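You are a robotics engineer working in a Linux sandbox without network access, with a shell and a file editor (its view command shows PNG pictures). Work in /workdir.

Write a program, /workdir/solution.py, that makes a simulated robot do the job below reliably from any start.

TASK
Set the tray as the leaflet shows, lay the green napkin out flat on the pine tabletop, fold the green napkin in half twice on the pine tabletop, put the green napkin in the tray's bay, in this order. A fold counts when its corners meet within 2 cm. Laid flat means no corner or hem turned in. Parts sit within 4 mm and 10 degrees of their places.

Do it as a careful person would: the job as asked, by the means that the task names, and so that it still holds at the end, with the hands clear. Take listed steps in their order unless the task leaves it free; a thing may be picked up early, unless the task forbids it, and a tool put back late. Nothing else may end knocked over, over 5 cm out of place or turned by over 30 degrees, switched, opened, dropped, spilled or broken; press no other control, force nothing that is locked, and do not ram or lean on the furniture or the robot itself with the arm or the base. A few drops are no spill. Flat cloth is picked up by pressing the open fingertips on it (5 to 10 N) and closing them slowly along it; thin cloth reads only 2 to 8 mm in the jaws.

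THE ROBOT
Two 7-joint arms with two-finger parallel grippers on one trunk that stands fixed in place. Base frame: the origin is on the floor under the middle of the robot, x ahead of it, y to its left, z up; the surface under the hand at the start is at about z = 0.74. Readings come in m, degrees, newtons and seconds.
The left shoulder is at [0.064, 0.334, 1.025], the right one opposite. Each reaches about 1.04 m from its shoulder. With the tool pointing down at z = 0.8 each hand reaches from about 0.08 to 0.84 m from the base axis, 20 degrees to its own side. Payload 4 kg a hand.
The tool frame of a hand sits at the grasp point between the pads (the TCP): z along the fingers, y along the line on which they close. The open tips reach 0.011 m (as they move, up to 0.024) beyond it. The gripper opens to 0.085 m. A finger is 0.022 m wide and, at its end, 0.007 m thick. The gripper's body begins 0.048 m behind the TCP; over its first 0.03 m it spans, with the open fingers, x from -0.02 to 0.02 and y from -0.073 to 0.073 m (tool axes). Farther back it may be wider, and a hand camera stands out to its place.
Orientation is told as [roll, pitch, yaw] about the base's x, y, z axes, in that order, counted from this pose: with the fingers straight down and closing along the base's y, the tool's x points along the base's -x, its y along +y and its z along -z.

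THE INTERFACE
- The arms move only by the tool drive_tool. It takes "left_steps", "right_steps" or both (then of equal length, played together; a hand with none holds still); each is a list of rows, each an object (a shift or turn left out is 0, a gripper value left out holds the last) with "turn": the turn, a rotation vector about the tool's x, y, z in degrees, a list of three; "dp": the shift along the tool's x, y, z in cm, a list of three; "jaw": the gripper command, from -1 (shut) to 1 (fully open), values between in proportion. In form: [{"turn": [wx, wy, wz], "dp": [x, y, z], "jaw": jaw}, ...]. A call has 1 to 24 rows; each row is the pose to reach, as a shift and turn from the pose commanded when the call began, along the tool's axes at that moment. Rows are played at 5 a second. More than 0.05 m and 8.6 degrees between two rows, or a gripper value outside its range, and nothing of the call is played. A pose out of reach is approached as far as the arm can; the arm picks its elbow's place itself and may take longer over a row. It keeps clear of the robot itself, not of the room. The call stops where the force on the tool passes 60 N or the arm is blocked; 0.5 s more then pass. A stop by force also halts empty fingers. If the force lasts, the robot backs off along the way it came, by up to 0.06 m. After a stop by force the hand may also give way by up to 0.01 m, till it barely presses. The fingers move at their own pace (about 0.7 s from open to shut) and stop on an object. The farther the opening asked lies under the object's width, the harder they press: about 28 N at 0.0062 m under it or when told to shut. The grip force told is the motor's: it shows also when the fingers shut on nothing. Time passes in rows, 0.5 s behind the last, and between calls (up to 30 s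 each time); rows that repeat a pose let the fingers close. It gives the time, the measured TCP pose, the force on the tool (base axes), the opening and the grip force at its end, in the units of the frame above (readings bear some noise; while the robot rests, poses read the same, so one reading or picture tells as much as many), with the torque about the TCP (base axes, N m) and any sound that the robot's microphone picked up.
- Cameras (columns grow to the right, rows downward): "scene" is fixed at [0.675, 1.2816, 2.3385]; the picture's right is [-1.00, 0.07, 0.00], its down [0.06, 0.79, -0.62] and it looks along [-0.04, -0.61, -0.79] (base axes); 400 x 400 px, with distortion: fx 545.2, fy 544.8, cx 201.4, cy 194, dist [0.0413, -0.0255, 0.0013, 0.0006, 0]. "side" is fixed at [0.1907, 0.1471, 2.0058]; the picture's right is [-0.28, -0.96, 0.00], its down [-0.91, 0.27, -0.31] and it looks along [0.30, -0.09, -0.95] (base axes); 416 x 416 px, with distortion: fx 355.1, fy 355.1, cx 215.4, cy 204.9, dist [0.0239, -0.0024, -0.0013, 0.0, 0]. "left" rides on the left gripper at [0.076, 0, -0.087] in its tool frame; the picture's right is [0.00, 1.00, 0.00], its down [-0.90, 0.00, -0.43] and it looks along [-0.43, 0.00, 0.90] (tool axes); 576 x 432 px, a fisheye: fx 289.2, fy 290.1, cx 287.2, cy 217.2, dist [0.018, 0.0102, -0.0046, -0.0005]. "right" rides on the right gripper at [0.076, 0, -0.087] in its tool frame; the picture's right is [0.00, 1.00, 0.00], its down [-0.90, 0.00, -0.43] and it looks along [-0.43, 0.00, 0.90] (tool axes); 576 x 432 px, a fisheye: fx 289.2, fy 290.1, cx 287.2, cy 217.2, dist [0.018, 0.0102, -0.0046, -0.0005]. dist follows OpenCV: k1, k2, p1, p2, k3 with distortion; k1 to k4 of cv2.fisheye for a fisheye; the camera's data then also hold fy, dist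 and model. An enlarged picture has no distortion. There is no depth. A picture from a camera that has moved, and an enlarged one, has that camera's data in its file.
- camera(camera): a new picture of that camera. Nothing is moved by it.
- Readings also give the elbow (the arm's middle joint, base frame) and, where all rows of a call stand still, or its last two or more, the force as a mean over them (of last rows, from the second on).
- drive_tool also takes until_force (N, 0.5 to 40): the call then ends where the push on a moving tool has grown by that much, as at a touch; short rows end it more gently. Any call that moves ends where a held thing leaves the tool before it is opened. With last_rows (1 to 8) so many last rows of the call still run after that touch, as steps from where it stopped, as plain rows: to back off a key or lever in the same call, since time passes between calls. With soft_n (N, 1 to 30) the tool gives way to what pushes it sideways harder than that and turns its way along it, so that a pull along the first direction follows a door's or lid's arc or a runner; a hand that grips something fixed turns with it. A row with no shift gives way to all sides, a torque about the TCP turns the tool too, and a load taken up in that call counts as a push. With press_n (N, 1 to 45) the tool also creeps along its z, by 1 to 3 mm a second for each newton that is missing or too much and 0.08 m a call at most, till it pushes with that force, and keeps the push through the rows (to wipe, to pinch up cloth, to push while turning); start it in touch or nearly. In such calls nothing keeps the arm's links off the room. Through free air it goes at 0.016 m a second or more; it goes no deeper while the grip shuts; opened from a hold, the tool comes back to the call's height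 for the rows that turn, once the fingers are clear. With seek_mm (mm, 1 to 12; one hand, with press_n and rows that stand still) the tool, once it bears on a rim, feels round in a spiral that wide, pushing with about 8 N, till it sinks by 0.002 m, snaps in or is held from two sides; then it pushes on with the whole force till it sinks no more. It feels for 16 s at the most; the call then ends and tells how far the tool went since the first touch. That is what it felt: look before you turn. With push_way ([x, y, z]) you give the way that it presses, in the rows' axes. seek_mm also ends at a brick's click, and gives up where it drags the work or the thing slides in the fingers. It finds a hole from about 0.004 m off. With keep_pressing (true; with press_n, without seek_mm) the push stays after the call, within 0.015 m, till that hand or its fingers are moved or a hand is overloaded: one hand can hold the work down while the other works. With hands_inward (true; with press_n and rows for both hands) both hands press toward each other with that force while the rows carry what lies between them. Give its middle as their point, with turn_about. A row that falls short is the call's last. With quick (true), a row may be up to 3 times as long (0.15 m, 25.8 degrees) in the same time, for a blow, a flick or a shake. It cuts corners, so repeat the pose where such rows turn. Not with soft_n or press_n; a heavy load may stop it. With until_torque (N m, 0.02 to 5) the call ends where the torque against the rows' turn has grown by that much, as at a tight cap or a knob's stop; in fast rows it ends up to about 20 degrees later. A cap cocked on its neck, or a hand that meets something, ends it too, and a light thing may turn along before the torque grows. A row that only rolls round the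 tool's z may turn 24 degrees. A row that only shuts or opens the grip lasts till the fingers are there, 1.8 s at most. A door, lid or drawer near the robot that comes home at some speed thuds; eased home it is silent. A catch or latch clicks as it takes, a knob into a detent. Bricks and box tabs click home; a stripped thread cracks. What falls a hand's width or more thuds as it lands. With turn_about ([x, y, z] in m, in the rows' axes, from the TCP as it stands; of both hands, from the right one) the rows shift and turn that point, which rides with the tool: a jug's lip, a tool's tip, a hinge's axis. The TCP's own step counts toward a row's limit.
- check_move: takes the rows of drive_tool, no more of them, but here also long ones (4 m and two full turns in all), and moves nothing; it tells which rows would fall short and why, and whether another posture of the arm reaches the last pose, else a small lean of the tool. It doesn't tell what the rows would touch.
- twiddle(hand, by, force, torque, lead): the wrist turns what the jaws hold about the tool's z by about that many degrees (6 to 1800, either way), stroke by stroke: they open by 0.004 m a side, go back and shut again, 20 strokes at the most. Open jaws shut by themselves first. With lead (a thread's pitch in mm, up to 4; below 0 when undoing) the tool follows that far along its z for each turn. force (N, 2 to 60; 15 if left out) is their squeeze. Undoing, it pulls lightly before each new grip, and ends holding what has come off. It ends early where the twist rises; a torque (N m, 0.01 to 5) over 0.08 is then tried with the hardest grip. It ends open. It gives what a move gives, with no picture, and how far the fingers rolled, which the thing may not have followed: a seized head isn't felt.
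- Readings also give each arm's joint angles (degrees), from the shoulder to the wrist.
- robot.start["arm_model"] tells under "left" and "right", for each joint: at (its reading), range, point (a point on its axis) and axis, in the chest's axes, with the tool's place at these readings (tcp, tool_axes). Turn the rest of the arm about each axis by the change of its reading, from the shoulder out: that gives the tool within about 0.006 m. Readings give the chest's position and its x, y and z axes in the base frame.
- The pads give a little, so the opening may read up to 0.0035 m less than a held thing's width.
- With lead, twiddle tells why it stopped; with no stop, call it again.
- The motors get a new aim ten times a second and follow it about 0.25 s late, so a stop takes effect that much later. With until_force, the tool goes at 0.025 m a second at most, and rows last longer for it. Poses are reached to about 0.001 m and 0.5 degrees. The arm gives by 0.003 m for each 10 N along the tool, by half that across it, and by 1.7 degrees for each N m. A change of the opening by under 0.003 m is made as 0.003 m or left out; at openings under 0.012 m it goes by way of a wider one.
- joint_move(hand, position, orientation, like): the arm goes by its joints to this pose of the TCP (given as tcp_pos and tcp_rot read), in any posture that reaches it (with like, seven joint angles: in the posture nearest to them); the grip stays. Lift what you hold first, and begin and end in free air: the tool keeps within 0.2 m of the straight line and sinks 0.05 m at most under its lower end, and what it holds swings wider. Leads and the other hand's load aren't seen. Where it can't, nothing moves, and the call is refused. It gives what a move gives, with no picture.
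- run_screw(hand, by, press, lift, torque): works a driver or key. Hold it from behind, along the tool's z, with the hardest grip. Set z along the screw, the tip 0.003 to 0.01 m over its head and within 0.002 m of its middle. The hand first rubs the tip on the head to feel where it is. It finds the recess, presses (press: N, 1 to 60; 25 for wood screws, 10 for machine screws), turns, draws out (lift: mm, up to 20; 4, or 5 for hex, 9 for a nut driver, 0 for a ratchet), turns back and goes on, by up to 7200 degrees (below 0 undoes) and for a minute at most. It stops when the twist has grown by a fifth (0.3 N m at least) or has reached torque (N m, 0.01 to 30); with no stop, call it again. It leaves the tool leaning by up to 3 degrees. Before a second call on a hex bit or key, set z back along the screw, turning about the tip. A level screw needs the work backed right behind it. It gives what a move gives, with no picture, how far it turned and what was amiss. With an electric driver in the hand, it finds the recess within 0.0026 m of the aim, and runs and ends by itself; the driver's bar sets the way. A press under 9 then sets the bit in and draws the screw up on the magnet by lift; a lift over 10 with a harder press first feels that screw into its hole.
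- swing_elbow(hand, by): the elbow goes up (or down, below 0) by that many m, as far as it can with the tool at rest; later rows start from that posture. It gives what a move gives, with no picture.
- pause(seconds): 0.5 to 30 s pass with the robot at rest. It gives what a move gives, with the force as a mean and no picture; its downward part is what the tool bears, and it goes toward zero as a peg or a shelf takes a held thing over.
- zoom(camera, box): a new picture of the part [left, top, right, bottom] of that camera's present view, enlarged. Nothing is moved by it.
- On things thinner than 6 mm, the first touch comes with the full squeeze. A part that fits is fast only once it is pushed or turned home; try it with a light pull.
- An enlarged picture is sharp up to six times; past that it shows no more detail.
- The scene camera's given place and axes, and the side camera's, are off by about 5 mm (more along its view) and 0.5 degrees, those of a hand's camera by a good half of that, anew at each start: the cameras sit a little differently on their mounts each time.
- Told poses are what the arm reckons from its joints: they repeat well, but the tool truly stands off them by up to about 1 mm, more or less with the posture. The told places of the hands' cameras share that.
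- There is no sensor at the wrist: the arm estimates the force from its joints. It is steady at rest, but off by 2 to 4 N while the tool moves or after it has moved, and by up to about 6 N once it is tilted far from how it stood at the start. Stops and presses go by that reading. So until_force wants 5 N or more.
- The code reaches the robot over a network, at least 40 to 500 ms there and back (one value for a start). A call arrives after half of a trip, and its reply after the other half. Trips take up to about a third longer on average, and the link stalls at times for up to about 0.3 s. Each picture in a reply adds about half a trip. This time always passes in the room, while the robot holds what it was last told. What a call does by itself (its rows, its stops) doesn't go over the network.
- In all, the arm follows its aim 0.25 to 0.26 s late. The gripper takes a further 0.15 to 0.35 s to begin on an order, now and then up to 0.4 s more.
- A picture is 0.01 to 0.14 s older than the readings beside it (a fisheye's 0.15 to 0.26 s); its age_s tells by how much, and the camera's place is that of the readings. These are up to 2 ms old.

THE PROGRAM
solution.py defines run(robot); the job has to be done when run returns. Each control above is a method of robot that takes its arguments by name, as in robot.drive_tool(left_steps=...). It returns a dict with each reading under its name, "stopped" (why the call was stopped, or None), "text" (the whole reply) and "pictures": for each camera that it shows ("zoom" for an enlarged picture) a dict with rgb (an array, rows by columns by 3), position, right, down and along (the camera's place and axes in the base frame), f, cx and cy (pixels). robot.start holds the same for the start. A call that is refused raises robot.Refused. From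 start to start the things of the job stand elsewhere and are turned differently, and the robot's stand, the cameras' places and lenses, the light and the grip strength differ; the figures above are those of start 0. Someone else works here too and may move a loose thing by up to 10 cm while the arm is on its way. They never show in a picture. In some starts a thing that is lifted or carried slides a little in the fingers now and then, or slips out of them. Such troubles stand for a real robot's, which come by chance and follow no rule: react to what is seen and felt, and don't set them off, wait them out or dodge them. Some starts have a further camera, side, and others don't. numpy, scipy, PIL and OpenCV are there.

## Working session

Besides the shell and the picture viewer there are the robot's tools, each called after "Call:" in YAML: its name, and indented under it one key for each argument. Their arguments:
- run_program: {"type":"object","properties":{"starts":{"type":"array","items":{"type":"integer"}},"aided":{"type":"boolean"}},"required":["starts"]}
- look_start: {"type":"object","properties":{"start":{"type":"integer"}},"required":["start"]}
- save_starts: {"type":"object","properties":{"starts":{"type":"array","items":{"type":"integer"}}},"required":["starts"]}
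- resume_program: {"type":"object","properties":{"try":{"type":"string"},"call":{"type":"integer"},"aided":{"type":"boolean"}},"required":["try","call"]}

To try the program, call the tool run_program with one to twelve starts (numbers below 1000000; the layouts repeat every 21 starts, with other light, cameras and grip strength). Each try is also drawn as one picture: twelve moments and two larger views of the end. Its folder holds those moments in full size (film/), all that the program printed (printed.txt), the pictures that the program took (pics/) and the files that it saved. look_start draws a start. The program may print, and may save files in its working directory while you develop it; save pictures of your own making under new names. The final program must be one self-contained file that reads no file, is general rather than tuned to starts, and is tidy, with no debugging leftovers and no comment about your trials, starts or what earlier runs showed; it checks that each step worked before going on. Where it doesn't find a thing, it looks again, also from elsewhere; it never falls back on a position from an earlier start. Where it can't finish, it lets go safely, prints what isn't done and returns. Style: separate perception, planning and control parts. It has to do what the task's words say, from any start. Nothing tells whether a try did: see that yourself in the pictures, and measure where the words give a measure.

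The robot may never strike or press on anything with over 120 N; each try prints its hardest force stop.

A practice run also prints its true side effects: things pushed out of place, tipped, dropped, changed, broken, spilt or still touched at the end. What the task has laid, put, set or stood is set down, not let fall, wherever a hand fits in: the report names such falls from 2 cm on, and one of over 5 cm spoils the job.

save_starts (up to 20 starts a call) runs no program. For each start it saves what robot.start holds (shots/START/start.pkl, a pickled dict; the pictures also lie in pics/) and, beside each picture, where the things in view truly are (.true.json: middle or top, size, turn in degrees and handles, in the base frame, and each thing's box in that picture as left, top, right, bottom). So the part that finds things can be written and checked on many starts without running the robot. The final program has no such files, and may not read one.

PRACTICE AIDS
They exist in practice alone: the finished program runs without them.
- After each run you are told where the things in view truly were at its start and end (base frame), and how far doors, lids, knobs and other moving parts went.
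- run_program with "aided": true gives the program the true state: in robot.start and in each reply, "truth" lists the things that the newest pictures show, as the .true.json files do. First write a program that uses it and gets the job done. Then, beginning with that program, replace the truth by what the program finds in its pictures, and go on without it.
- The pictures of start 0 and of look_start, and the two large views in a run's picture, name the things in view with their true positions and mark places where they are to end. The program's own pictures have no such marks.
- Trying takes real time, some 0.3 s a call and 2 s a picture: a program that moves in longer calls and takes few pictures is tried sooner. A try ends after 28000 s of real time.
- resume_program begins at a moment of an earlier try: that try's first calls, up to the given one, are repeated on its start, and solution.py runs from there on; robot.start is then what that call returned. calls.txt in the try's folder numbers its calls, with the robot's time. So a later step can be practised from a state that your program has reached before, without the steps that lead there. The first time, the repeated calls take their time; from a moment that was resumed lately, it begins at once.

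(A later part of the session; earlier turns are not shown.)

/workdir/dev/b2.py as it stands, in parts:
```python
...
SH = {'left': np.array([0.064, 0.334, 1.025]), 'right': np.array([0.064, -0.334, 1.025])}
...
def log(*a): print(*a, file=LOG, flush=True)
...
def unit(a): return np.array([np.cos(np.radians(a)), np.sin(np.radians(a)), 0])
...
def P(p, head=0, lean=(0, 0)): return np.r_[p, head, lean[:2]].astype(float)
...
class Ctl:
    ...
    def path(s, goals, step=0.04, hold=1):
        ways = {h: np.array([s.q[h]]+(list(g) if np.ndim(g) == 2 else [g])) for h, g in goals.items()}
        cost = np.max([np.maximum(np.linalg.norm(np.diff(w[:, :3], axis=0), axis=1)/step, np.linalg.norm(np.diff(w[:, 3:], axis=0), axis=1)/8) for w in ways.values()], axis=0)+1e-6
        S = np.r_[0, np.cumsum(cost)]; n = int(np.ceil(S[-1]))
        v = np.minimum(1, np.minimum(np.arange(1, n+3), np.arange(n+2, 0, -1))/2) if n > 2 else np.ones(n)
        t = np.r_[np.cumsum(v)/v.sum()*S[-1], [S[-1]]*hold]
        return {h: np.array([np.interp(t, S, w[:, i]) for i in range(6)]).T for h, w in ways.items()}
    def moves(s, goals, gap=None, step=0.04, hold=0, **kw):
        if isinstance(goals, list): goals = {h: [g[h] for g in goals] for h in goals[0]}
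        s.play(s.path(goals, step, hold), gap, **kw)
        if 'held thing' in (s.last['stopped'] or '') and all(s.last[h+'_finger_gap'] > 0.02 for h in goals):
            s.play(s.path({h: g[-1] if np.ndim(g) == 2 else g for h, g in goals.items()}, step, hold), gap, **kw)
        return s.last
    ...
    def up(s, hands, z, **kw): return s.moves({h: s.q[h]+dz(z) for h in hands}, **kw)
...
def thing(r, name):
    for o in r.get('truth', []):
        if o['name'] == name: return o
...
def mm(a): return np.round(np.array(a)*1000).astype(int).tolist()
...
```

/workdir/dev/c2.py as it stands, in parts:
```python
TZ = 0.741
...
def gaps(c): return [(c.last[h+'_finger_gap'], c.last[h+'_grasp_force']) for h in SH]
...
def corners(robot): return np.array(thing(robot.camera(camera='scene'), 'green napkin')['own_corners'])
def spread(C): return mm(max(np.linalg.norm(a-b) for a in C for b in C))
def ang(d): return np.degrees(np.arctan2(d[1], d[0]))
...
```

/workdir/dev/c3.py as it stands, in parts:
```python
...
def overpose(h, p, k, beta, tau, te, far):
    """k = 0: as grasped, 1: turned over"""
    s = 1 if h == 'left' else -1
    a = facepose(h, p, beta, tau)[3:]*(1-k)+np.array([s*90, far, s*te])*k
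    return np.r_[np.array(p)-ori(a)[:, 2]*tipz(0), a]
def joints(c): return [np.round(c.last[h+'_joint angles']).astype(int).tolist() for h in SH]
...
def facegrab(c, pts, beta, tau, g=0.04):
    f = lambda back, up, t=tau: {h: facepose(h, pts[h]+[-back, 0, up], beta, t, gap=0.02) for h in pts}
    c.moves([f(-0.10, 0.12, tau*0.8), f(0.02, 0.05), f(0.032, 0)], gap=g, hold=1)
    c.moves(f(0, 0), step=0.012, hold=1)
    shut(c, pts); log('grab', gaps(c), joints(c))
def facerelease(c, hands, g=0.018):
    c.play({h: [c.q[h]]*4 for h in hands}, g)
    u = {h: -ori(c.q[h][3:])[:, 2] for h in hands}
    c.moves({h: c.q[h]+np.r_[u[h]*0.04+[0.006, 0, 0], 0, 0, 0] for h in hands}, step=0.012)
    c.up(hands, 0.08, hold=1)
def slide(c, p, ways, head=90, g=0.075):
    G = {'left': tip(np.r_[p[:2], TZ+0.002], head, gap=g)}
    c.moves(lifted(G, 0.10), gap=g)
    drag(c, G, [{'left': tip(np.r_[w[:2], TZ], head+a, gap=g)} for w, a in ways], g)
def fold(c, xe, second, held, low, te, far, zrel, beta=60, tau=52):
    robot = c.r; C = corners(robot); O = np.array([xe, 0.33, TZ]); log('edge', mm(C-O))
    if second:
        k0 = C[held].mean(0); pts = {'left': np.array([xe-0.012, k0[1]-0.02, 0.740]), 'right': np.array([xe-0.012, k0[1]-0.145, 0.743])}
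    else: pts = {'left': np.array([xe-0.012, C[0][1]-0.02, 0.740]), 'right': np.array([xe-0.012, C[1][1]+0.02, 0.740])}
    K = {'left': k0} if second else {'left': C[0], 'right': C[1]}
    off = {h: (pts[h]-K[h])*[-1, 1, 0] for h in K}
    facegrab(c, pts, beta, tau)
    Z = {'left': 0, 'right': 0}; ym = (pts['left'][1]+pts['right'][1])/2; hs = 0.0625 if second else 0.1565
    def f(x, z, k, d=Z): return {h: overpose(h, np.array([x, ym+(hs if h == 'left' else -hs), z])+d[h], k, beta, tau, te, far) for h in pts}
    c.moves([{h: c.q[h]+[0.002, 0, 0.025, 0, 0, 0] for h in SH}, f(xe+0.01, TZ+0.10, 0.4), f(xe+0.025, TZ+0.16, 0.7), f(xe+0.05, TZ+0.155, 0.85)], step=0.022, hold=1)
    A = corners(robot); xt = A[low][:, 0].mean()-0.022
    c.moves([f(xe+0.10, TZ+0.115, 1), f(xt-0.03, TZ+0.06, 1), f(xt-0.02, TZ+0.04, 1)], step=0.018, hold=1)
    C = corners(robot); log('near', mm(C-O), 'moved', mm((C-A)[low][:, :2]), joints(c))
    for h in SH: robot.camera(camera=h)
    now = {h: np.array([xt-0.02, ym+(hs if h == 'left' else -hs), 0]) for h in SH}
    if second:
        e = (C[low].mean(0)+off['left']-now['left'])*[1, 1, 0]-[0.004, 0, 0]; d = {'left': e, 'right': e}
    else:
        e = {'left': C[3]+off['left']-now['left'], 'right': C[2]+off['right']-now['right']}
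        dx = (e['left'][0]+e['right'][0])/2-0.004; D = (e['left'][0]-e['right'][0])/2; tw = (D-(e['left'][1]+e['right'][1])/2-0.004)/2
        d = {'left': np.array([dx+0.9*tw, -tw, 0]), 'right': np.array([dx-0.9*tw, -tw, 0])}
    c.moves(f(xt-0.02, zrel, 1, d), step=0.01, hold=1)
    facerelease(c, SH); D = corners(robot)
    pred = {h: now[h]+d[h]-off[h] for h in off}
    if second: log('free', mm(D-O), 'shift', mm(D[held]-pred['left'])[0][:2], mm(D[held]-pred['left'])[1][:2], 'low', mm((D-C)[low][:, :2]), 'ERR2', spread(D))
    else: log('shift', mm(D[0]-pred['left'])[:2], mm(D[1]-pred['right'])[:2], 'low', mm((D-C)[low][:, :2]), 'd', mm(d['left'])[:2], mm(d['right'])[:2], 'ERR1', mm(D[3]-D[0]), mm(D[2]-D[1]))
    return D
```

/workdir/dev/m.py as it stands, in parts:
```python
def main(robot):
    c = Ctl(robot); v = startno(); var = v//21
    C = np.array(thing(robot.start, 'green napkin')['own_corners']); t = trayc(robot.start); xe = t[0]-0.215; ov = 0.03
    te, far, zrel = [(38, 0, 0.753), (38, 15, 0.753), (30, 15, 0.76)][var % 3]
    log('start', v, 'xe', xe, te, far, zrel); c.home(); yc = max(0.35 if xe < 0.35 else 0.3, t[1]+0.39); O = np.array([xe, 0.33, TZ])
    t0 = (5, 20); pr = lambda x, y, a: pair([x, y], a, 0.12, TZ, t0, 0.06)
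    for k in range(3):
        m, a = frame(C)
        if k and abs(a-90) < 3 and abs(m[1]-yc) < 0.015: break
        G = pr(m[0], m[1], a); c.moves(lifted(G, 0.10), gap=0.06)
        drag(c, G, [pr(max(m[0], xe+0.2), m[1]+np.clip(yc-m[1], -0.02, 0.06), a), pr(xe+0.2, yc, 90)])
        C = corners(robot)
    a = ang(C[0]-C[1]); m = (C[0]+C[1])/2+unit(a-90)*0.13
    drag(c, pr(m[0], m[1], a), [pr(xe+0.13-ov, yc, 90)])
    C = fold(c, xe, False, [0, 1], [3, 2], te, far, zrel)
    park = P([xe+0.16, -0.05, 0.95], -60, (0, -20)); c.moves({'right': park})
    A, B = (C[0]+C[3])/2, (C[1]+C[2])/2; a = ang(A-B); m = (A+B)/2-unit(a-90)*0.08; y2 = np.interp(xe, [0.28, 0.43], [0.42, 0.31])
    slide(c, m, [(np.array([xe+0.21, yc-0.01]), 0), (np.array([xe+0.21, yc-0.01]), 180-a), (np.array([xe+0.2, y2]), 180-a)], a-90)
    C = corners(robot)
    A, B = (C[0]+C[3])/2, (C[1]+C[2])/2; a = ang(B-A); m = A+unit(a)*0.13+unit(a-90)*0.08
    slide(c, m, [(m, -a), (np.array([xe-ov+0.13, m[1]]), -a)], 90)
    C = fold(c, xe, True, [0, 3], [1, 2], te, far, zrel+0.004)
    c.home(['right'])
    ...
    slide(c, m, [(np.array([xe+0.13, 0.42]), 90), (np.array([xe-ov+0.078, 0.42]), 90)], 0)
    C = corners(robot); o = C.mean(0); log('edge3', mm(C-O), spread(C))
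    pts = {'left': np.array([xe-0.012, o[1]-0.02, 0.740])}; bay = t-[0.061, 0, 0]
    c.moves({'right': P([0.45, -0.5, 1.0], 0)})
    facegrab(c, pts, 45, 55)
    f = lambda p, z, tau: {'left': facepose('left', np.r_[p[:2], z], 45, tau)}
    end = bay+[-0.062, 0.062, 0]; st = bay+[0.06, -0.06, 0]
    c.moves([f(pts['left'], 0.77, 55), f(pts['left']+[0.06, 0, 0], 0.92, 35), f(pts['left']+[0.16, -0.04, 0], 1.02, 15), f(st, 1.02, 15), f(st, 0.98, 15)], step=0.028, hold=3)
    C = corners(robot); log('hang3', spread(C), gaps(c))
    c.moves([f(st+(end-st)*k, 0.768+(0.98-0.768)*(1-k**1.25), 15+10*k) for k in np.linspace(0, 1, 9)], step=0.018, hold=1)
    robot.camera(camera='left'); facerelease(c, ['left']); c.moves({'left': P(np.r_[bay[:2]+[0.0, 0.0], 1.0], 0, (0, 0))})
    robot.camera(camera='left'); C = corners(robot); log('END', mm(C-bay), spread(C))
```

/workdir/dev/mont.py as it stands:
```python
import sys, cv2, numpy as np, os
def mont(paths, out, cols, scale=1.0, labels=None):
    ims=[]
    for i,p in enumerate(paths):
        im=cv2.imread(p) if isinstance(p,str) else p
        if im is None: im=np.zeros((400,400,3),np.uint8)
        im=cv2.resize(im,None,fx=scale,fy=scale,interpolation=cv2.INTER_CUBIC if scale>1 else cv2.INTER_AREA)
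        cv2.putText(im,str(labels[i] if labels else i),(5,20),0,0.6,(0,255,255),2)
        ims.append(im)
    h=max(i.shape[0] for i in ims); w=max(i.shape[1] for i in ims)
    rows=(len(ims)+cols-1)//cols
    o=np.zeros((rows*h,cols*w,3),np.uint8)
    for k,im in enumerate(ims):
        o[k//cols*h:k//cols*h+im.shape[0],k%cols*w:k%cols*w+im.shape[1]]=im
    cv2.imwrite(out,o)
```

Call:
run_program:
  starts: [12,2,31,29,42,56]
  aided: true

```text
start 12: the program ran to its end; ended at 157 s after 76 calls; force stops 0; side effects: none; picture: runs/023_start12/film.png
truly, at the start (base frame, m): copper cup middle [0.52, -0.454, 0.76], turned -143.0 degrees; copper cup middle [0.72, -0.371, 0.76], turned -10.0 degrees; salt shaker middle [0.535, -0.534, 0.769], turned 126.0 degrees; pepper shaker middle [0.333, -0.546, 0.769], turned -28.0 degrees; mini white pumpkin middle [0.335, -0.467, 0.76], turned 98.0 degrees; mini orange pumpkin middle [0.428, -0.431, 0.761], turned -106.0 degrees; thanks card middle [0.657, -0.466, 0.776], turned -91.0 degrees; votive candle middle [0.443, -0.577, 0.774], turned 81.0 degrees; votive candle middle [0.351, -0.399, 0.774], turned 75.0 degrees; green napkin middle [0.473, 0.18, 0.74], its own corners [[0.313, 0.381, 0.741], [0.277, 0.029, 0.741], [0.625, -0.012, 0.741], [0.661, 0.339, 0.741]], 100% lying open; pine tabletop top [0.59, -0.05, 0.74], turned -90.0 degrees; tray's bay top [0.434, -0.22, 0.748], turned -90.0 degrees; card block middle [0.657, -0.466, 0.748], turned -91.0 degrees; guest tray middle [0.495, -0.22, 0.753], turned -90.0 degrees
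truly, at the end (base frame, m): copper cup middle [0.52, -0.454, 0.76], turned -143.0 degrees; copper cup middle [0.72, -0.371, 0.76], turned -10.0 degrees; salt shaker middle [0.535, -0.534, 0.769], turned 126.0 degrees; pepper shaker middle [0.333, -0.546, 0.769], turned -28.0 degrees; mini white pumpkin middle [0.335, -0.467, 0.76], turned 98.0 degrees; mini orange pumpkin middle [0.428, -0.431, 0.761], turned -106.0 degrees; thanks card middle [0.657, -0.466, 0.776], turned -91.0 degrees; votive candle middle [0.443, -0.577, 0.774], turned 81.0 degrees; votive candle middle [0.351, -0.399, 0.774], turned 75.0 degrees; green napkin middle [0.427, -0.206, 0.758], its own corners [[0.361, -0.121, 0.753], [0.353, -0.138, 0.76], [0.358, -0.125, 0.749], [0.376, -0.133, 0.753]], 22% lying open; pine tabletop top [0.59, -0.05, 0.74], turned -90.0 degrees; tray's bay top [0.434, -0.22, 0.748], turned -90.0 degrees; guest tray middle [0.495, -0.22, 0.753], turned -90.0 degrees; card block middle [0.657, -0.466, 0.748], turned -91.0 degrees; tray leaflet middle [0.799, -0.1, 0.873], turned -90.0 degrees

start 2: the program ran to its end; ended at 56 s after 25 calls; force stops 0; side effects: gt napkin is still touched; picture: runs/023_start2/film.png
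truly, at the start (base frame, m): copper cup middle [0.647, -0.184, 0.76], turned 45.0 degrees; copper cup middle [0.679, -0.368, 0.76], turned 62.0 degrees; salt shaker middle [0.57, -0.277, 0.769], turned -19.0 degrees; pepper shaker middle [0.683, -0.275, 0.769], turned 87.0 degrees; mini white pumpkin middle [0.494, -0.308, 0.76], turned -145.0 degrees; mini orange pumpkin middle [0.513, -0.183, 0.761], turned -105.0 degrees; thanks card middle [0.868, -0.248, 0.776], turned -101.0 degrees; votive candle middle [0.728, -0.221, 0.774], turned -90.0 degrees; votive candle middle [0.491, -0.39, 0.774], turned -114.0 degrees; green napkin middle [0.645, 0.318, 0.74], its own corners [[0.477, 0.512, 0.741], [0.455, 0.16, 0.741], [0.805, 0.132, 0.741], [0.827, 0.484, 0.741]], 100% lying open; pine tabletop top [0.74, 0.15, 0.74], turned -90.0 degrees; tray's bay top [0.584, -0.02, 0.748], turned -90.0 degrees; guest tray middle [0.645, -0.02, 0.753], turned -90.0 degrees
truly, at the end (base frame, m): copper cup middle [0.647, -0.184, 0.76], turned 45.0 degrees; copper cup middle [0.679, -0.368, 0.76], turned 62.0 degrees; salt shaker middle [0.57, -0.277, 0.769], turned -19.0 degrees; pepper shaker middle [0.683, -0.275, 0.769], turned 87.0 degrees; mini white pumpkin middle [0.494, -0.308, 0.76], turned -145.0 degrees; mini orange pumpkin middle [0.513, -0.183, 0.761], turned -105.0 degrees; thanks card middle [0.868, -0.248, 0.776], turned -101.0 degrees; votive candle middle [0.728, -0.221, 0.774], turned -90.0 degrees; votive candle middle [0.491, -0.39, 0.774], turned -114.0 degrees; green napkin middle [0.622, 0.358, 0.742], its own corners [[0.688, 0.518, 0.773], [0.697, 0.197, 0.748], [0.701, 0.182, 0.741], [0.702, 0.536, 0.741]], 52% lying open; pine tabletop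 top [0.74, 0.15, 0.74], turned -90.0 degrees; tray's bay top [0.584, -0.02, 0.748], turned -90.0 degrees; guest tray middle [0.645, -0.02, 0.753], turned -90.0 degrees; tray leaflet middle [0.949, 0.1, 0.873], turned -90.0 degrees

start 31: the program ran to its end; ended at 123 s after 62 calls; force stops 0; side effects: none; picture: runs/023_start31/film.png
truly, at the start (base frame, m): copper cup middle [0.397, -0.331, 0.76], turned 167.0 degrees; copper cup middle [0.792, -0.293, 0.76], turned 160.0 degrees; salt shaker middle [0.331, -0.376, 0.769], turned 50.0 degrees; pepper shaker middle [0.354, -0.221, 0.769], turned -115.0 degrees; mini white pumpkin middle [0.669, -0.36, 0.76], turned -26.0 degrees; mini orange pumpkin middle [0.487, -0.212, 0.761], turned -82.0 degrees; thanks card middle [0.693, -0.256, 0.776], turned -82.0 degrees; votive candle middle [0.567, -0.215, 0.774], turned -94.0 degrees; votive candle middle [0.424, -0.267, 0.774], turned -180.0 degrees; green napkin middle [0.455, 0.393, 0.74], its own corners [[0.33, 0.617, 0.741], [0.246, 0.276, 0.719], [0.573, 0.177, 0.741], [0.666, 0.518, 0.741]], 100% lying open; pine tabletop top [0.59, 0.15, 0.74], turned -90.0 degrees; tray's bay top [0.434, -0.02, 0.748], turned -90.0 degrees; guest tray middle [0.495, -0.02, 0.753], turned -90.0 degrees; tray leaflet middle [0.793, 0.101, 0.873], turned -91.0 degrees; card block middle [0.693, -0.256, 0.748], turned -82.0 degrees
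truly, at the end (base frame, m): copper cup middle [0.397, -0.331, 0.76], turned 167.0 degrees; copper cup middle [0.792, -0.293, 0.76], turned 160.0 degrees; salt shaker middle [0.331, -0.376, 0.769], turned 50.0 degrees; pepper shaker middle [0.354, -0.221, 0.769], turned -115.0 degrees; mini white pumpkin middle [0.669, -0.36, 0.76], turned -26.0 degrees; mini orange pumpkin middle [0.487, -0.212, 0.761], turned -82.0 degrees; thanks card middle [0.693, -0.256, 0.776], turned -82.0 degrees; votive candle middle [0.567, -0.215, 0.774], turned -94.0 degrees; votive candle middle [0.424, -0.267, 0.774], turned -180.0 degrees; green napkin middle [0.333, 0.419, 0.744], its own corners [[0.248, 0.506, 0.737], [0.25, 0.494, 0.736], [0.255, 0.503, 0.736], [0.258, 0.501, 0.741]], 26% lying open; pine tabletop top [0.59, 0.15, 0.74], turned -90.0 degrees; tray's bay top [0.434, -0.02, 0.748], turned -90.0 degrees; card block middle [0.693, -0.256, 0.748], turned -82.0 degrees

start 29: the program ran to its end; ended at 54 s after 25 calls; force stops 0; side effects: gt napkin is still touched; picture: runs/023_start29/film.png
truly, at the start (base frame, m): copper cup middle [0.455, -0.464, 0.76], turned 3.0 degrees; copper cup middle [0.443, -0.585, 0.76], turned 118.0 degrees; salt shaker middle [0.392, -0.513, 0.769], turned -170.0 degrees; pepper shaker middle [0.395, -0.379, 0.769], turned 76.0 degrees; mini white pumpkin middle [0.674, -0.585, 0.76], turned -112.0 degrees; mini orange pumpkin middle [0.477, -0.396, 0.761], turned -92.0 degrees; thanks card middle [0.758, -0.47, 0.776], turned -112.0 degrees; votive candle middle [0.84, -0.533, 0.774], turned 131.0 degrees; votive candle middle [0.58, -0.418, 0.774], turned -136.0 degrees; green napkin middle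 [0.551, 0.112, 0.74], its own corners [[0.465, 0.354, 0.741], [0.347, 0.034, 0.695], [0.631, -0.105, 0.763], [0.778, 0.198, 0.741]], 100% lying open; pine tabletop top [0.69, -0.05, 0.74], turned -90.0 degrees; tray's bay top [0.534, -0.22, 0.748], turned -90.0 degrees; card block middle [0.758, -0.47, 0.748], turned -112.0 degrees; guest tray middle [0.595, -0.22, 0.753], turned -90.0 degrees
truly, at the end (base frame, m): copper cup middle [0.455, -0.464, 0.76], turned 3.0 degrees; copper cup middle [0.443, -0.585, 0.76], turned 118.0 degrees; salt shaker middle [0.392, -0.513, 0.769], turned -170.0 degrees; pepper shaker middle [0.395, -0.379, 0.769], turned 76.0 degrees; mini orange pumpkin middle [0.477, -0.396, 0.761], turned -92.0 degrees; thanks card middle [0.758, -0.47, 0.776], turned -112.0 degrees; votive candle middle [0.84, -0.533, 0.774], turned 131.0 degrees; votive candle middle [0.58, -0.418, 0.774], turned -136.0 degrees; green napkin middle [0.576, 0.292, 0.742], its own corners [[0.646, 0.464, 0.769], [0.648, 0.128, 0.765], [0.658, 0.119, 0.741], [0.652, 0.467, 0.741]], 51% lying open; pine tabletop top [0.69, -0.05, 0.74], turned -90.0 degrees; tray's bay top [0.534, -0.22, 0.748], turned -90.0 degrees; guest tray middle [0.595, -0.22, 0.753], turned -90.0 degrees; tray leaflet middle [0.893, -0.151, 0.873], turned -90.0 degrees

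start 42: the program ran to its end; ended at 100 s after 47 calls; force stops 0; side effects: gt napkin is still touched; picture: runs/023_start42/film.png
truly, at the start (base frame, m): copper cup middle [0.554, -0.364, 0.76], turned -65.0 degrees; copper cup middle [0.787, -0.336, 0.76], turned 67.0 degrees; salt shaker middle [0.378, -0.365, 0.769], turned -26.0 degrees; pepper shaker middle [0.375, -0.511, 0.769], turned -60.0 degrees; mini white pumpkin middle [0.466, -0.447, 0.76], turned -93.0 degrees; mini orange pumpkin middle [0.437, -0.367, 0.761], turned -81.0 degrees; thanks card middle [0.695, -0.387, 0.776], turned -85.0 degrees; votive candle middle [0.483, -0.529, 0.774], turned 29.0 degrees; votive candle middle [0.536, -0.445, 0.774], turned 42.0 degrees; green napkin middle [0.523, 0.171, 0.74], its own corners [[0.335, 0.346, 0.741], [0.351, -0.007, 0.741], [0.702, 0.003, 0.741], [0.686, 0.355, 0.741]], 100% lying open; pine tabletop top [0.64, 0.0, 0.74], turned -90.0 degrees; tray's bay top [0.484, -0.17, 0.748], turned -90.0 degrees; guest tray middle [0.545, -0.17, 0.753], turned -90.0 degrees; card block middle [0.695, -0.387, 0.748], turned -85.0 degrees; tray leaflet middle [0.849, -0.05, 0.873], turned -90.0 degrees
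truly, at the end (base frame, m): copper cup middle [0.554, -0.364, 0.76], turned -65.0 degrees; copper cup middle [0.787, -0.336, 0.76], turned 67.0 degrees; salt shaker middle [0.378, -0.365, 0.769], turned -26.0 degrees; pepper shaker middle [0.375, -0.511, 0.769], turned -60.0 degrees; mini white pumpkin middle [0.466, -0.447, 0.76], turned -93.0 degrees; mini orange pumpkin middle [0.437, -0.367, 0.761], turned -81.0 degrees; thanks card middle [0.695, -0.387, 0.776], turned -85.0 degrees; votive candle middle [0.483, -0.529, 0.774], turned 29.0 degrees; votive candle middle [0.536, -0.445, 0.774], turned 42.0 degrees; green napkin middle [0.517, 0.376, 0.755], its own corners [[0.545, 0.447, 0.829], [0.597, 0.47, 0.741], [0.614, 0.456, 0.741], [0.542, 0.441, 0.82]], 27% lying open; pine tabletop top [0.64, 0.0, 0.74], turned -90.0 degrees; tray's bay top [0.484, -0.17, 0.748], turned -90.0 degrees

start 56: the program ran to its end; ended at 61 s after 26 calls; force stops 0; side effects: none; picture: runs/023_start56/film.png
truly, at the start (base frame, m): copper cup middle [0.823, -0.339, 0.76], turned 17.0 degrees; copper cup middle [0.668, -0.323, 0.76], turned -154.0 degrees; salt shaker middle [0.458, -0.374, 0.769], turned 165.0 degrees; pepper shaker middle [0.538, -0.406, 0.769], turned 18.0 degrees; mini white pumpkin middle [0.584, -0.314, 0.76], turned -145.0 degrees; mini orange pumpkin middle [0.518, -0.301, 0.761], turned -81.0 degrees; thanks card middle [0.749, -0.302, 0.776], turned -96.0 degrees; votive candle middle [0.462, -0.507, 0.774], turned 23.0 degrees; votive candle middle [0.673, -0.414, 0.774], turned 179.0 degrees; green napkin middle [0.616, 0.22, 0.74], its own corners [[0.488, 0.442, 0.741], [0.399, 0.1, 0.741], [0.737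, 0.006, 0.741], [0.826, 0.348, 0.741]], 100% lying open; pine tabletop top [0.69, 0.05, 0.74], turned -90.0 degrees; tray's bay top [0.534, -0.12, 0.748], turned -90.0 degrees; card block middle [0.749, -0.302, 0.748], turned -96.0 degrees; guest tray middle [0.595, -0.12, 0.753], turned -90.0 degrees; tray leaflet middle [0.893, -0.025, 0.873], turned -91.0 degrees
truly, at the end (base frame, m): copper cup middle [0.823, -0.339, 0.76], turned 17.0 degrees; copper cup middle [0.668, -0.323, 0.76], turned -154.0 degrees; salt shaker middle [0.458, -0.374, 0.769], turned 165.0 degrees; pepper shaker middle [0.538, -0.406, 0.769], turned 18.0 degrees; mini white pumpkin middle [0.584, -0.314, 0.76], turned -145.0 degrees; mini orange pumpkin middle [0.518, -0.301, 0.761], turned -81.0 degrees; thanks card middle [0.749, -0.302, 0.776], turned -96.0 degrees; votive candle middle [0.462, -0.507, 0.774], turned 23.0 degrees; votive candle middle [0.673, -0.414, 0.774], turned 179.0 degrees; green napkin middle [0.582, 0.291, 0.742], its own corners [[0.667, 0.466, 0.741], [0.684, 0.129, 0.741], [0.661, 0.118, 0.741], [0.648, 0.471, 0.741]], 52% lying open; pine tabletop top [0.69, 0.05, 0.74], turned -90.0 degrees; tray's bay top [0.534, -0.12, 0.748], turned -90.0 degrees; guest tray middle [0.595, -0.12, 0.753], turned -90.0 degrees; tray leaflet middle [0.893, -0.025, 0.873], turned -91.0 degrees; card block middle [0.749, -0.302, 0.748], turned -96.0 degrees
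```

```bash
cd /workdir; for d in runs/023_*; do cat $d/log.txt; done
```

```text
start 12 xe 0.28 38 0 0.753
edge [[-29, 196, -6], [-29, -157, -8], [321, -163, 0], [319, 190, 0]]
grab [(0.0015, 32.5), (0.0015, 32.2)] [[-93, 59, -18, 112, -22, 54, 67], [72, 57, -4, 132, -15, -62, -89]]
near [[231, 183, 55], [230, -146, 52], [271, -166, 0], [271, 188, 0]] moved [[0, 0], [-1, 0]] [[-41, 58, -1, 74, -28, 77, -36], [17, 59, -34, 83, -10, 22, -112]]
shift [9, -5] [13, 9] low [[0, 0], [0, 0]] d [23, -2] [18, -2] ERR1 [-7, -1, 0] [-7, -16, -5]
edge [[-26, 173, -3], [310, 172, 5], [325, 165, 0], [-25, 167, -3]]
grab [(0.0036, 32.6), (0.0021, 32.6)] [[-97, 60, -24, 116, -16, 48, 61], [87, 58, 10, 102, -23, -31, -90]]
near [[229, 163, 57], [261, 166, 5], [277, 159, 0], [228, 157, 54]] moved [[0, 0], [0, 0]] [[-43, 56, -9, 79, -24, 72, -40], [45, 66, -4, 54, -38, 37, -110]]
free [[288, 156, 4], [266, 164, 4], [280, 156, 0], [280, 142, 3]] shift [23, -7] [15, -21] low [[5, -2], [3, -3]] ERR2 26
edge3 [[-26, 181, 4], [-34, 159, 0], [-25, 173, -5], [-14, 172, 4]] 24
grab [(0.0045, 33.5), (0.018, 0.2)] [[-114, 67, -35, 123, -11, 37, 52], [-22, 19, 3, 93, -1, 69, 25]]
hang3 23 [(0.0033, 32.4), (0.018, 0.1)]
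END [[-73, 99, 0], [-81, 82, 7], [-76, 95, -4], [-58, 87, 0]] 25
start 2 xe 0.43000000000000005 38 0 0.753
edge [[-27, 217, -4], [-28, -136, -10], [315, -144, 0], [319, 210, 0]]
grab [(0.003, 25.1), (0.0015, 24.8)] [[-76, 62, -20, 98, -30, 56, 55], [38, 60, -24, 117, -7, -46, -63]]
near [[231, 207, 54], [231, -121, 47], [270, -146, 0], [273, 207, 0]] moved [[0, 0], [0, 0]] [[-34, 80, 1, 21, -32, 101, -56], [26, 72, -12, 41, -29, 52, -103]]
short left [ 0.687  0.563  0.809 90.045 -0.327 37.975] [ 0.679  0.541  0.783 90.069 -0.472 37.4  ] 0.729  [-32.9, 88.7, 3.2, 2.2, -35.9, 108.2, -62.1]
short right [  0.684   0.17    0.806 -90.     -0.    -38.   ] [  0.679   0.187   0.785 -90.     -0.    -38.1  ] 0.698  [24.8, 75.0, -11.0, 35.8, -28.6, 54.9, -102.4]
RuntimeError: short
start 29 xe 0.38 38 15 0.753
edge [[-28, 145, -5], [-26, -206, -6], [319, -211, 1], [320, 138, 0]]
grab [(0.0021, 29.7), (0.0021, 29.7)] [[-80, 60, -23, 115, -32, 44, 63], [39, 60, -20, 132, -2, -61, -69]]
near [[239, 135, 54], [241, -200, 56], [278, -210, 1], [272, 138, 0]] moved [[-1, 0], [0, 0]] [[-27, 78, 2, 27, -28, 107, -62], [14, 75, -32, 40, -11, 66, -108]]
short left [ 0.657  0.496  0.802 90.123 14.814 37.94 ] [ 0.642  0.475  0.775 90.204 14.721 37.76 ] 0.73  [-27.0, 90.5, 1.3, 1.4, -30.5, 117.4, -69.9]
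short right [  0.659   0.105   0.801 -90.063  14.946 -38.033] [  0.648   0.122   0.78  -90.084  14.927 -38.044] 0.71  [15.6, 81.2, -30.9, 27.9, -10.8, 73.0, -107.8]
RuntimeError: short
start 31 xe 0.28 38 15 0.753
edge [[-29, 217, -5], [-28, -136, -7], [320, -142, 0], [318, 212, 0]]
grab [(0.0036, 21.2), (0.002, 21.5)] [[-87, 58, -10, 108, -27, 59, 72], [80, 56, 5, 129, -13, -55, -97]]
near [[236, 206, 56], [237, -129, 58], [272, -144, 0], [270, 210, 0]] moved [[-1, 0], [0, 0]] [[-33, 67, 10, 52, -27, 99, -45], [15, 71, -45, 62, 2, 47, -122]]
shift [12, -12] [12, -1] low [[0, -3], [0, -2]] d [22, -1] [20, -1] ERR1 [-10, 3, 0] [-6, -8, -1]
edge [[-25, 175, -3], [316, 171, 1], [323, 165, 0], [-28, 165, -3]]
grab [(0.0049, 21.9), (0.002, 22.2)] [[-90, 58, -15, 117, -26, 50, 71], [87, 59, 10, 102, -23, -31, -91]]
near [[240, 162, 56], [271, 170, 1], [280, 164, 0], [238, 153, 55]] moved [[1, 0], [0, -1]] [[-31, 64, 5, 60, -26, 92, -48], [40, 80, -14, 24, -27, 65, -121]]
free [[284, 169, 2], [272, 169, 1], [280, 163, 0], [280, 159, 2]] shift [12, 2] [8, -8] low [[1, -1], [0, -1]] ERR2 13
edge3 [[-32, 176, -4], [-30, 164, -5], [-25, 173, -5], [-22, 171, 0]] 12
short right [ 0.45 -0.5   1.    0.    0.    0.  ] [ 0.464 -0.436  1.01  -1.631 -4.376  0.923] 0.487 stopped in row 8 (right hand): the arm was blocked (hand on  [-15.7, 14.0, -0.6, 97.5, -0.1, 64.1, 13.5]
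RuntimeError: short
start 42 xe 0.33000000000000007 30 15 0.76
edge [[-27, 196, -4], [-27, -157, -6], [320, -165, 0], [322, 188, 0]]
grab [(0.0015, 40.6), (0.0015, 40.6)] [[-89, 61, -23, 110, -22, 51, 60], [66, 56, -1, 129, -6, -57, -90]]
near [[242, 185, 57], [242, -147, 56], [281, -165, 0], [273, 189, 0]] moved [[-1, 0], [0, 0]] [[-30, 68, 2, 45, -19, 96, -56], [22, 74, -32, 40, -4, 67, -120]]
shift [9, 0] [21, 9] low [[0, 0], [-1, 0]] d [22, 0] [23, 0] ERR1 [-9, -7, 0] [-14, -17, 0]
edge [[-28, 136, -2], [312, 140, 0], [328, 126, 0], [-22, 126, -2]]
grab [(0.0034, 40.8), (0.0019, 40.4)] [[-105, 73, -51, 120, 15, 38, 21], [84, 58, 16, 108, -6, -35, -105]]
short left [ 0.57   0.453  0.801 90.    15.    30.   ] [ 0.544  0.45   0.829 90.093 14.819 30.305] 0.621  [-38.4, 61.1, -28.4, 63.0, 1.2, 84.2, -72.3]
short right [  0.57    0.304   0.801 -90.     15.    -30.   ] [  0.539   0.304   0.83  -89.947  14.715 -30.258] 0.735  [40.5, 84.5, -21.5, 2.4, -11.1, 84.2, -130.6]
RuntimeError: short
start 56 xe 0.38 30 15 0.76
edge [[-29, 146, -5], [-25, -207, -5], [323, -209, 0], [317, 145, 0]]
grab [(0.002, 42.9), (0.0016, 42.4)] [[-80, 60, -23, 115, -32, 44, 63], [41, 59, -18, 132, -2, -61, -72]]
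near [[237, 133, 57], [238, -198, 58], [276, -211, 0], [270, 142, 0]] moved [[0, 0], [0, 0]] [[-24, 71, 4, 37, -24, 99, -62], [20, 75, -22, 33, -13, 74, -113]]
short left [ 0.652  0.489  0.892 90.186 14.669 30.109] [ 0.65   0.488  0.824 90.289 14.305 29.926] 0.729  [-25.2, 84.6, 4.4, 1.9, -27.4, 118.4, -71.5]
short right [  0.658   0.112   0.893 -90.172  14.876 -29.939] [  0.657   0.112   0.844 -90.104  14.412 -29.779] 0.733  [23.1, 83.5, -13.8, 1.7, -19.4, 95.4, -116.7]
RuntimeError: short
```

```bash
cd /workdir; python3 - <<'E'
import sys,glob,cv2; sys.path.insert(0,'dev')
from mont import mont
fs=[f for f in sorted(glob.glob('runs/023_start12/pics/*.png')) if '000_' not in f and 'scene' not in f]
print(fs)
mont([cv2.imread(f) for f in fs],'dev/a.png',3,labels=[f[-13:] for f in fs])
E
```

```text
['runs/023_start12/pics/028_left.png', 'runs/023_start12/pics/029_right.png', 'runs/023_start12/pics/061_left.png', 'runs/023_start12/pics/062_right.png', 'runs/023_start12/pics/088_left.png', 'runs/023_start12/pics/094_left.png']
```

View /workdir/dev/a.png

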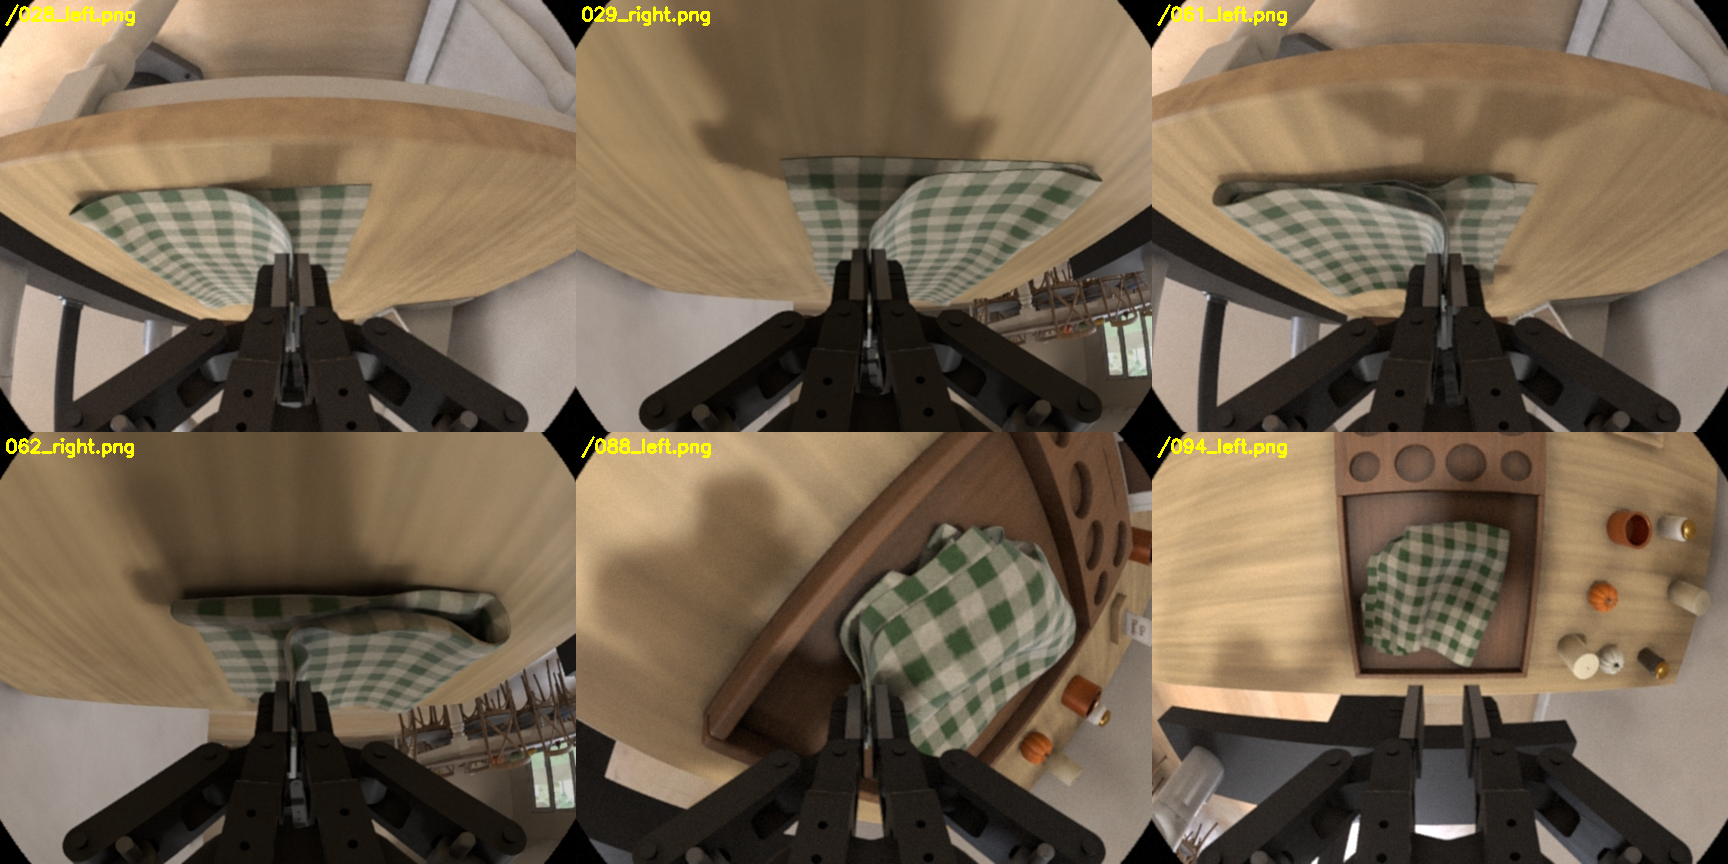

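```bash
cd /workdir
python3 - <<'E'
s=open('dev/c3.py').read()
s=s[:s.index('def fold(')]+'''def fold(c, xe, second, held, low, te, far, zrel, beta, spr, tau=50):
    robot = c.r; C = corners(robot); O = np.array([xe, 0.33, TZ]); log('edge', mm(C-O))
    if second:
        k0 = C[held].mean(0); pts = {'right': np.array([xe-0.012, k0[1]+0.02, 0.740]), 'left': np.array([xe-0.012, k0[1]+0.145, 0.743])}
    else: pts = {'left': np.array([xe-0.012, C[0][1]-0.02, 0.740]), 'right': np.array([xe-0.012, C[1][1]+0.02, 0.740])}
    K = {'right': k0} if second else {'left': C[0], 'right': C[1]}
    off = {h: (pts[h]-K[h])*[-1, 1, 0] for h in K}
    facegrab(c, pts, beta, tau)
    Z = {'left': 0, 'right': 0}; ym = (pts['left'][1]+pts['right'][1])/2; hs = 0.0625+spr/2 if second else 0.1565+spr
    def f(x, z, k, d=Z): return {h: overpose(h, np.array([x, ym+(hs if h == 'left' else -hs), z])+d[h], k, beta, tau, te, far) for h in pts}
    c.moves([{h: c.q[h]+[0.002, 0, 0.025, 0, 0, 0] for h in SH}, f(xe+0.0, TZ+0.10, 0.4), f(xe+0.01, TZ+0.19, 0.7), f(xe+0.03, TZ+0.18, 0.85), f(xe+0.07, TZ+0.13, 1), f(xe+0.14, TZ+0.075, 1), f(xe+0.17, TZ+0.045, 1)], step=0.02, hold=1)
    C = corners(robot); log('near', mm(C-O))
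    for h in SH: robot.camera(camera=h)
    now = {h: np.array([xe+0.17, ym+(hs if h == 'left' else -hs), 0]) for h in SH}
    if second:
        e = (C[low].mean(0)+off['right']-now['right'])*[1, 1, 0]-[0.012, 0, 0]; d = {'left': e, 'right': e}
    else:
        e = {'left': C[3]+off['left']-now['left'], 'right': C[2]+off['right']-now['right']}
        dx = (e['left'][0]+e['right'][0])/2-0.011; D = (e['left'][0]-e['right'][0])/2; tw = (D-(e['left'][1]+e['right'][1])/2-0.004)/2
        d = {'left': np.array([dx+0.9*tw, -tw, 0]), 'right': np.array([dx-0.9*tw, -tw, 0])}
    c.moves(f(xe+0.17, zrel, 1, d), step=0.01, hold=1)
    facerelease(c, SH); D = corners(robot)
    pred = {h: now[h]+d[h]-off[h] for h in off}
    if second: log('free', mm(D-O), 'shift', mm(D[held]-pred['right'])[0][:2], mm(D[held]-pred['right'])[1][:2], 'low', mm((D-C)[low][:, :2]), 'ERR2', spread(D))
    else: log('shift', mm(D[0]-pred['left'])[:2], mm(D[1]-pred['right'])[:2], 'low', mm((D-C)[low][:, :2]), 'd', mm(d['left'])[:2], mm(d['right'])[:2], 'ERR1', mm(D[3]-D[0]), mm(D[2]-D[1]))
    return D
'''
s=s.replace("u[h]*0.04+[0.006, 0, 0]","u[h]*0.036").replace("c.up(hands, 0.08, hold=1)","c.moves({h: c.q[h]+[-0.03*(c.q[h][0] > 0.5), 0, 0.08, 0, 0, 0] for h in hands}, hold=1)").replace("gaps(c), joints(c))","gaps(c))")
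open('dev/c3.py','w').write(s)
s=open('dev/m.py').read()
s=s[:s.index('    C = fold(c, xe, False')]+'''    C = fold(c, xe, False, [0, 1], [3, 2], te, 0, 0.753, beta, spr)
    park = P([xe+0.16, -0.05, 0.95], -60, (0, -20)); c.moves({'right': park})
    A, B = (C[0]+C[3])/2, (C[1]+C[2])/2; a = ang(A-B); m = (A+B)/2-unit(a-90)*0.08; y2 = np.interp(xe, [0.28, 0.43], [0.42, 0.33]); ym = max(yc-0.01, t[1]+0.33)
    slide(c, m, [(np.array([xe+0.21, ym]), 0), (np.array([xe+0.21, ym]), -a), (np.array([xe+0.2, y2]), -a)], a)
    C = corners(robot)
    A, B = (C[0]+C[3])/2, (C[1]+C[2])/2; a = ang(A-B); m = B+unit(a)*0.13+unit(a+90)*0.08
    slide(c, m, [(m, -a), (np.array([xe-ov+0.13, m[1]]), -a)], 90)
    C = fold(c, xe, True, [1, 2], [0, 3], te, 0, 0.757, beta, spr)
    c.moves({'right': park})
    o = C.mean(0); m = o+[-0.078, 0.078, 0]
    slide(c, m, [(np.array([xe+0.14, y2]), 0), (np.array([xe+0.14, y2]), 180), (np.array([xe-ov+0.078, y2]), 180)], -90)
    C = corners(robot); o = C.mean(0); log('edge3', mm(C-O), spread(C))
    pts = {'left': np.array([xe-0.012, o[1]-0.02, 0.741]), 'right': np.array([xe-0.012, o[1]-0.14, 0.746])}; bay = t-[0.061, 0, 0]
    facegrab(c, pts, beta, 50, 0.05); ym = o[1]-0.08
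    def f(x, y, z, k=1, far=0): return {h: overpose(h, np.array([x, y+(0.06 if h == 'left' else -0.06), z]), k, beta, 50, 33, far) for h in pts}
    x1 = bay[0]-0.056; x0 = bay[0]+0.07
    c.moves([{h: c.q[h]+[0.002, 0, 0.025, 0, 0, 0] for h in SH}, f(xe+0.04, ym, 0.86, 0.5), f(xe+0.14, ym-0.02, 0.95), f(x0, bay[1], 0.95), f(x0, bay[1], 0.915)], step=0.025, hold=3)
    C = corners(robot); log('hang3', spread(C), gaps(c))
    c.moves([f(x0+(x1-x0)*k, bay[1], 0.766+(0.905-0.766)*(1-k**1.25), 1, -10*k) for k in np.linspace(0, 1, 9)], step=0.016, hold=1)
    facerelease(c, SH, 0.022); c.moves({'right': P([xe+0.12, t[1]-0.25, 1.0], -90), 'left': P([xe+0.12, t[1]+0.1, 1.0], 90)}); c.moves({'left': P(np.r_[bay[:2]+[0.0, 0.0], 1.0], 0, (0, 0))})
    robot.camera(camera='left'); C = corners(robot); log('END', mm(C-bay), spread(C), thing(robot.camera(camera='scene'), 'green napkin')['top_z'])
'''
s=s.replace("te, far, zrel = [(38, 0, 0.753), (38, 15, 0.753), (30, 15, 0.76)][var % 3]","te = 37; beta = 56 if xe < 0.3 else 50; spr = [0, 0.003][var % 2]").replace("te, far, zrel); c.home","beta, spr); c.home")
open('dev/m.py','w').write(s)
E
cat dev/b2.py dev/c2.py dev/c3.py dev/m.py > solution.py; python3 -c "import ast;ast.parse(open('solution.py').read())"
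```

```text
(no output)
```

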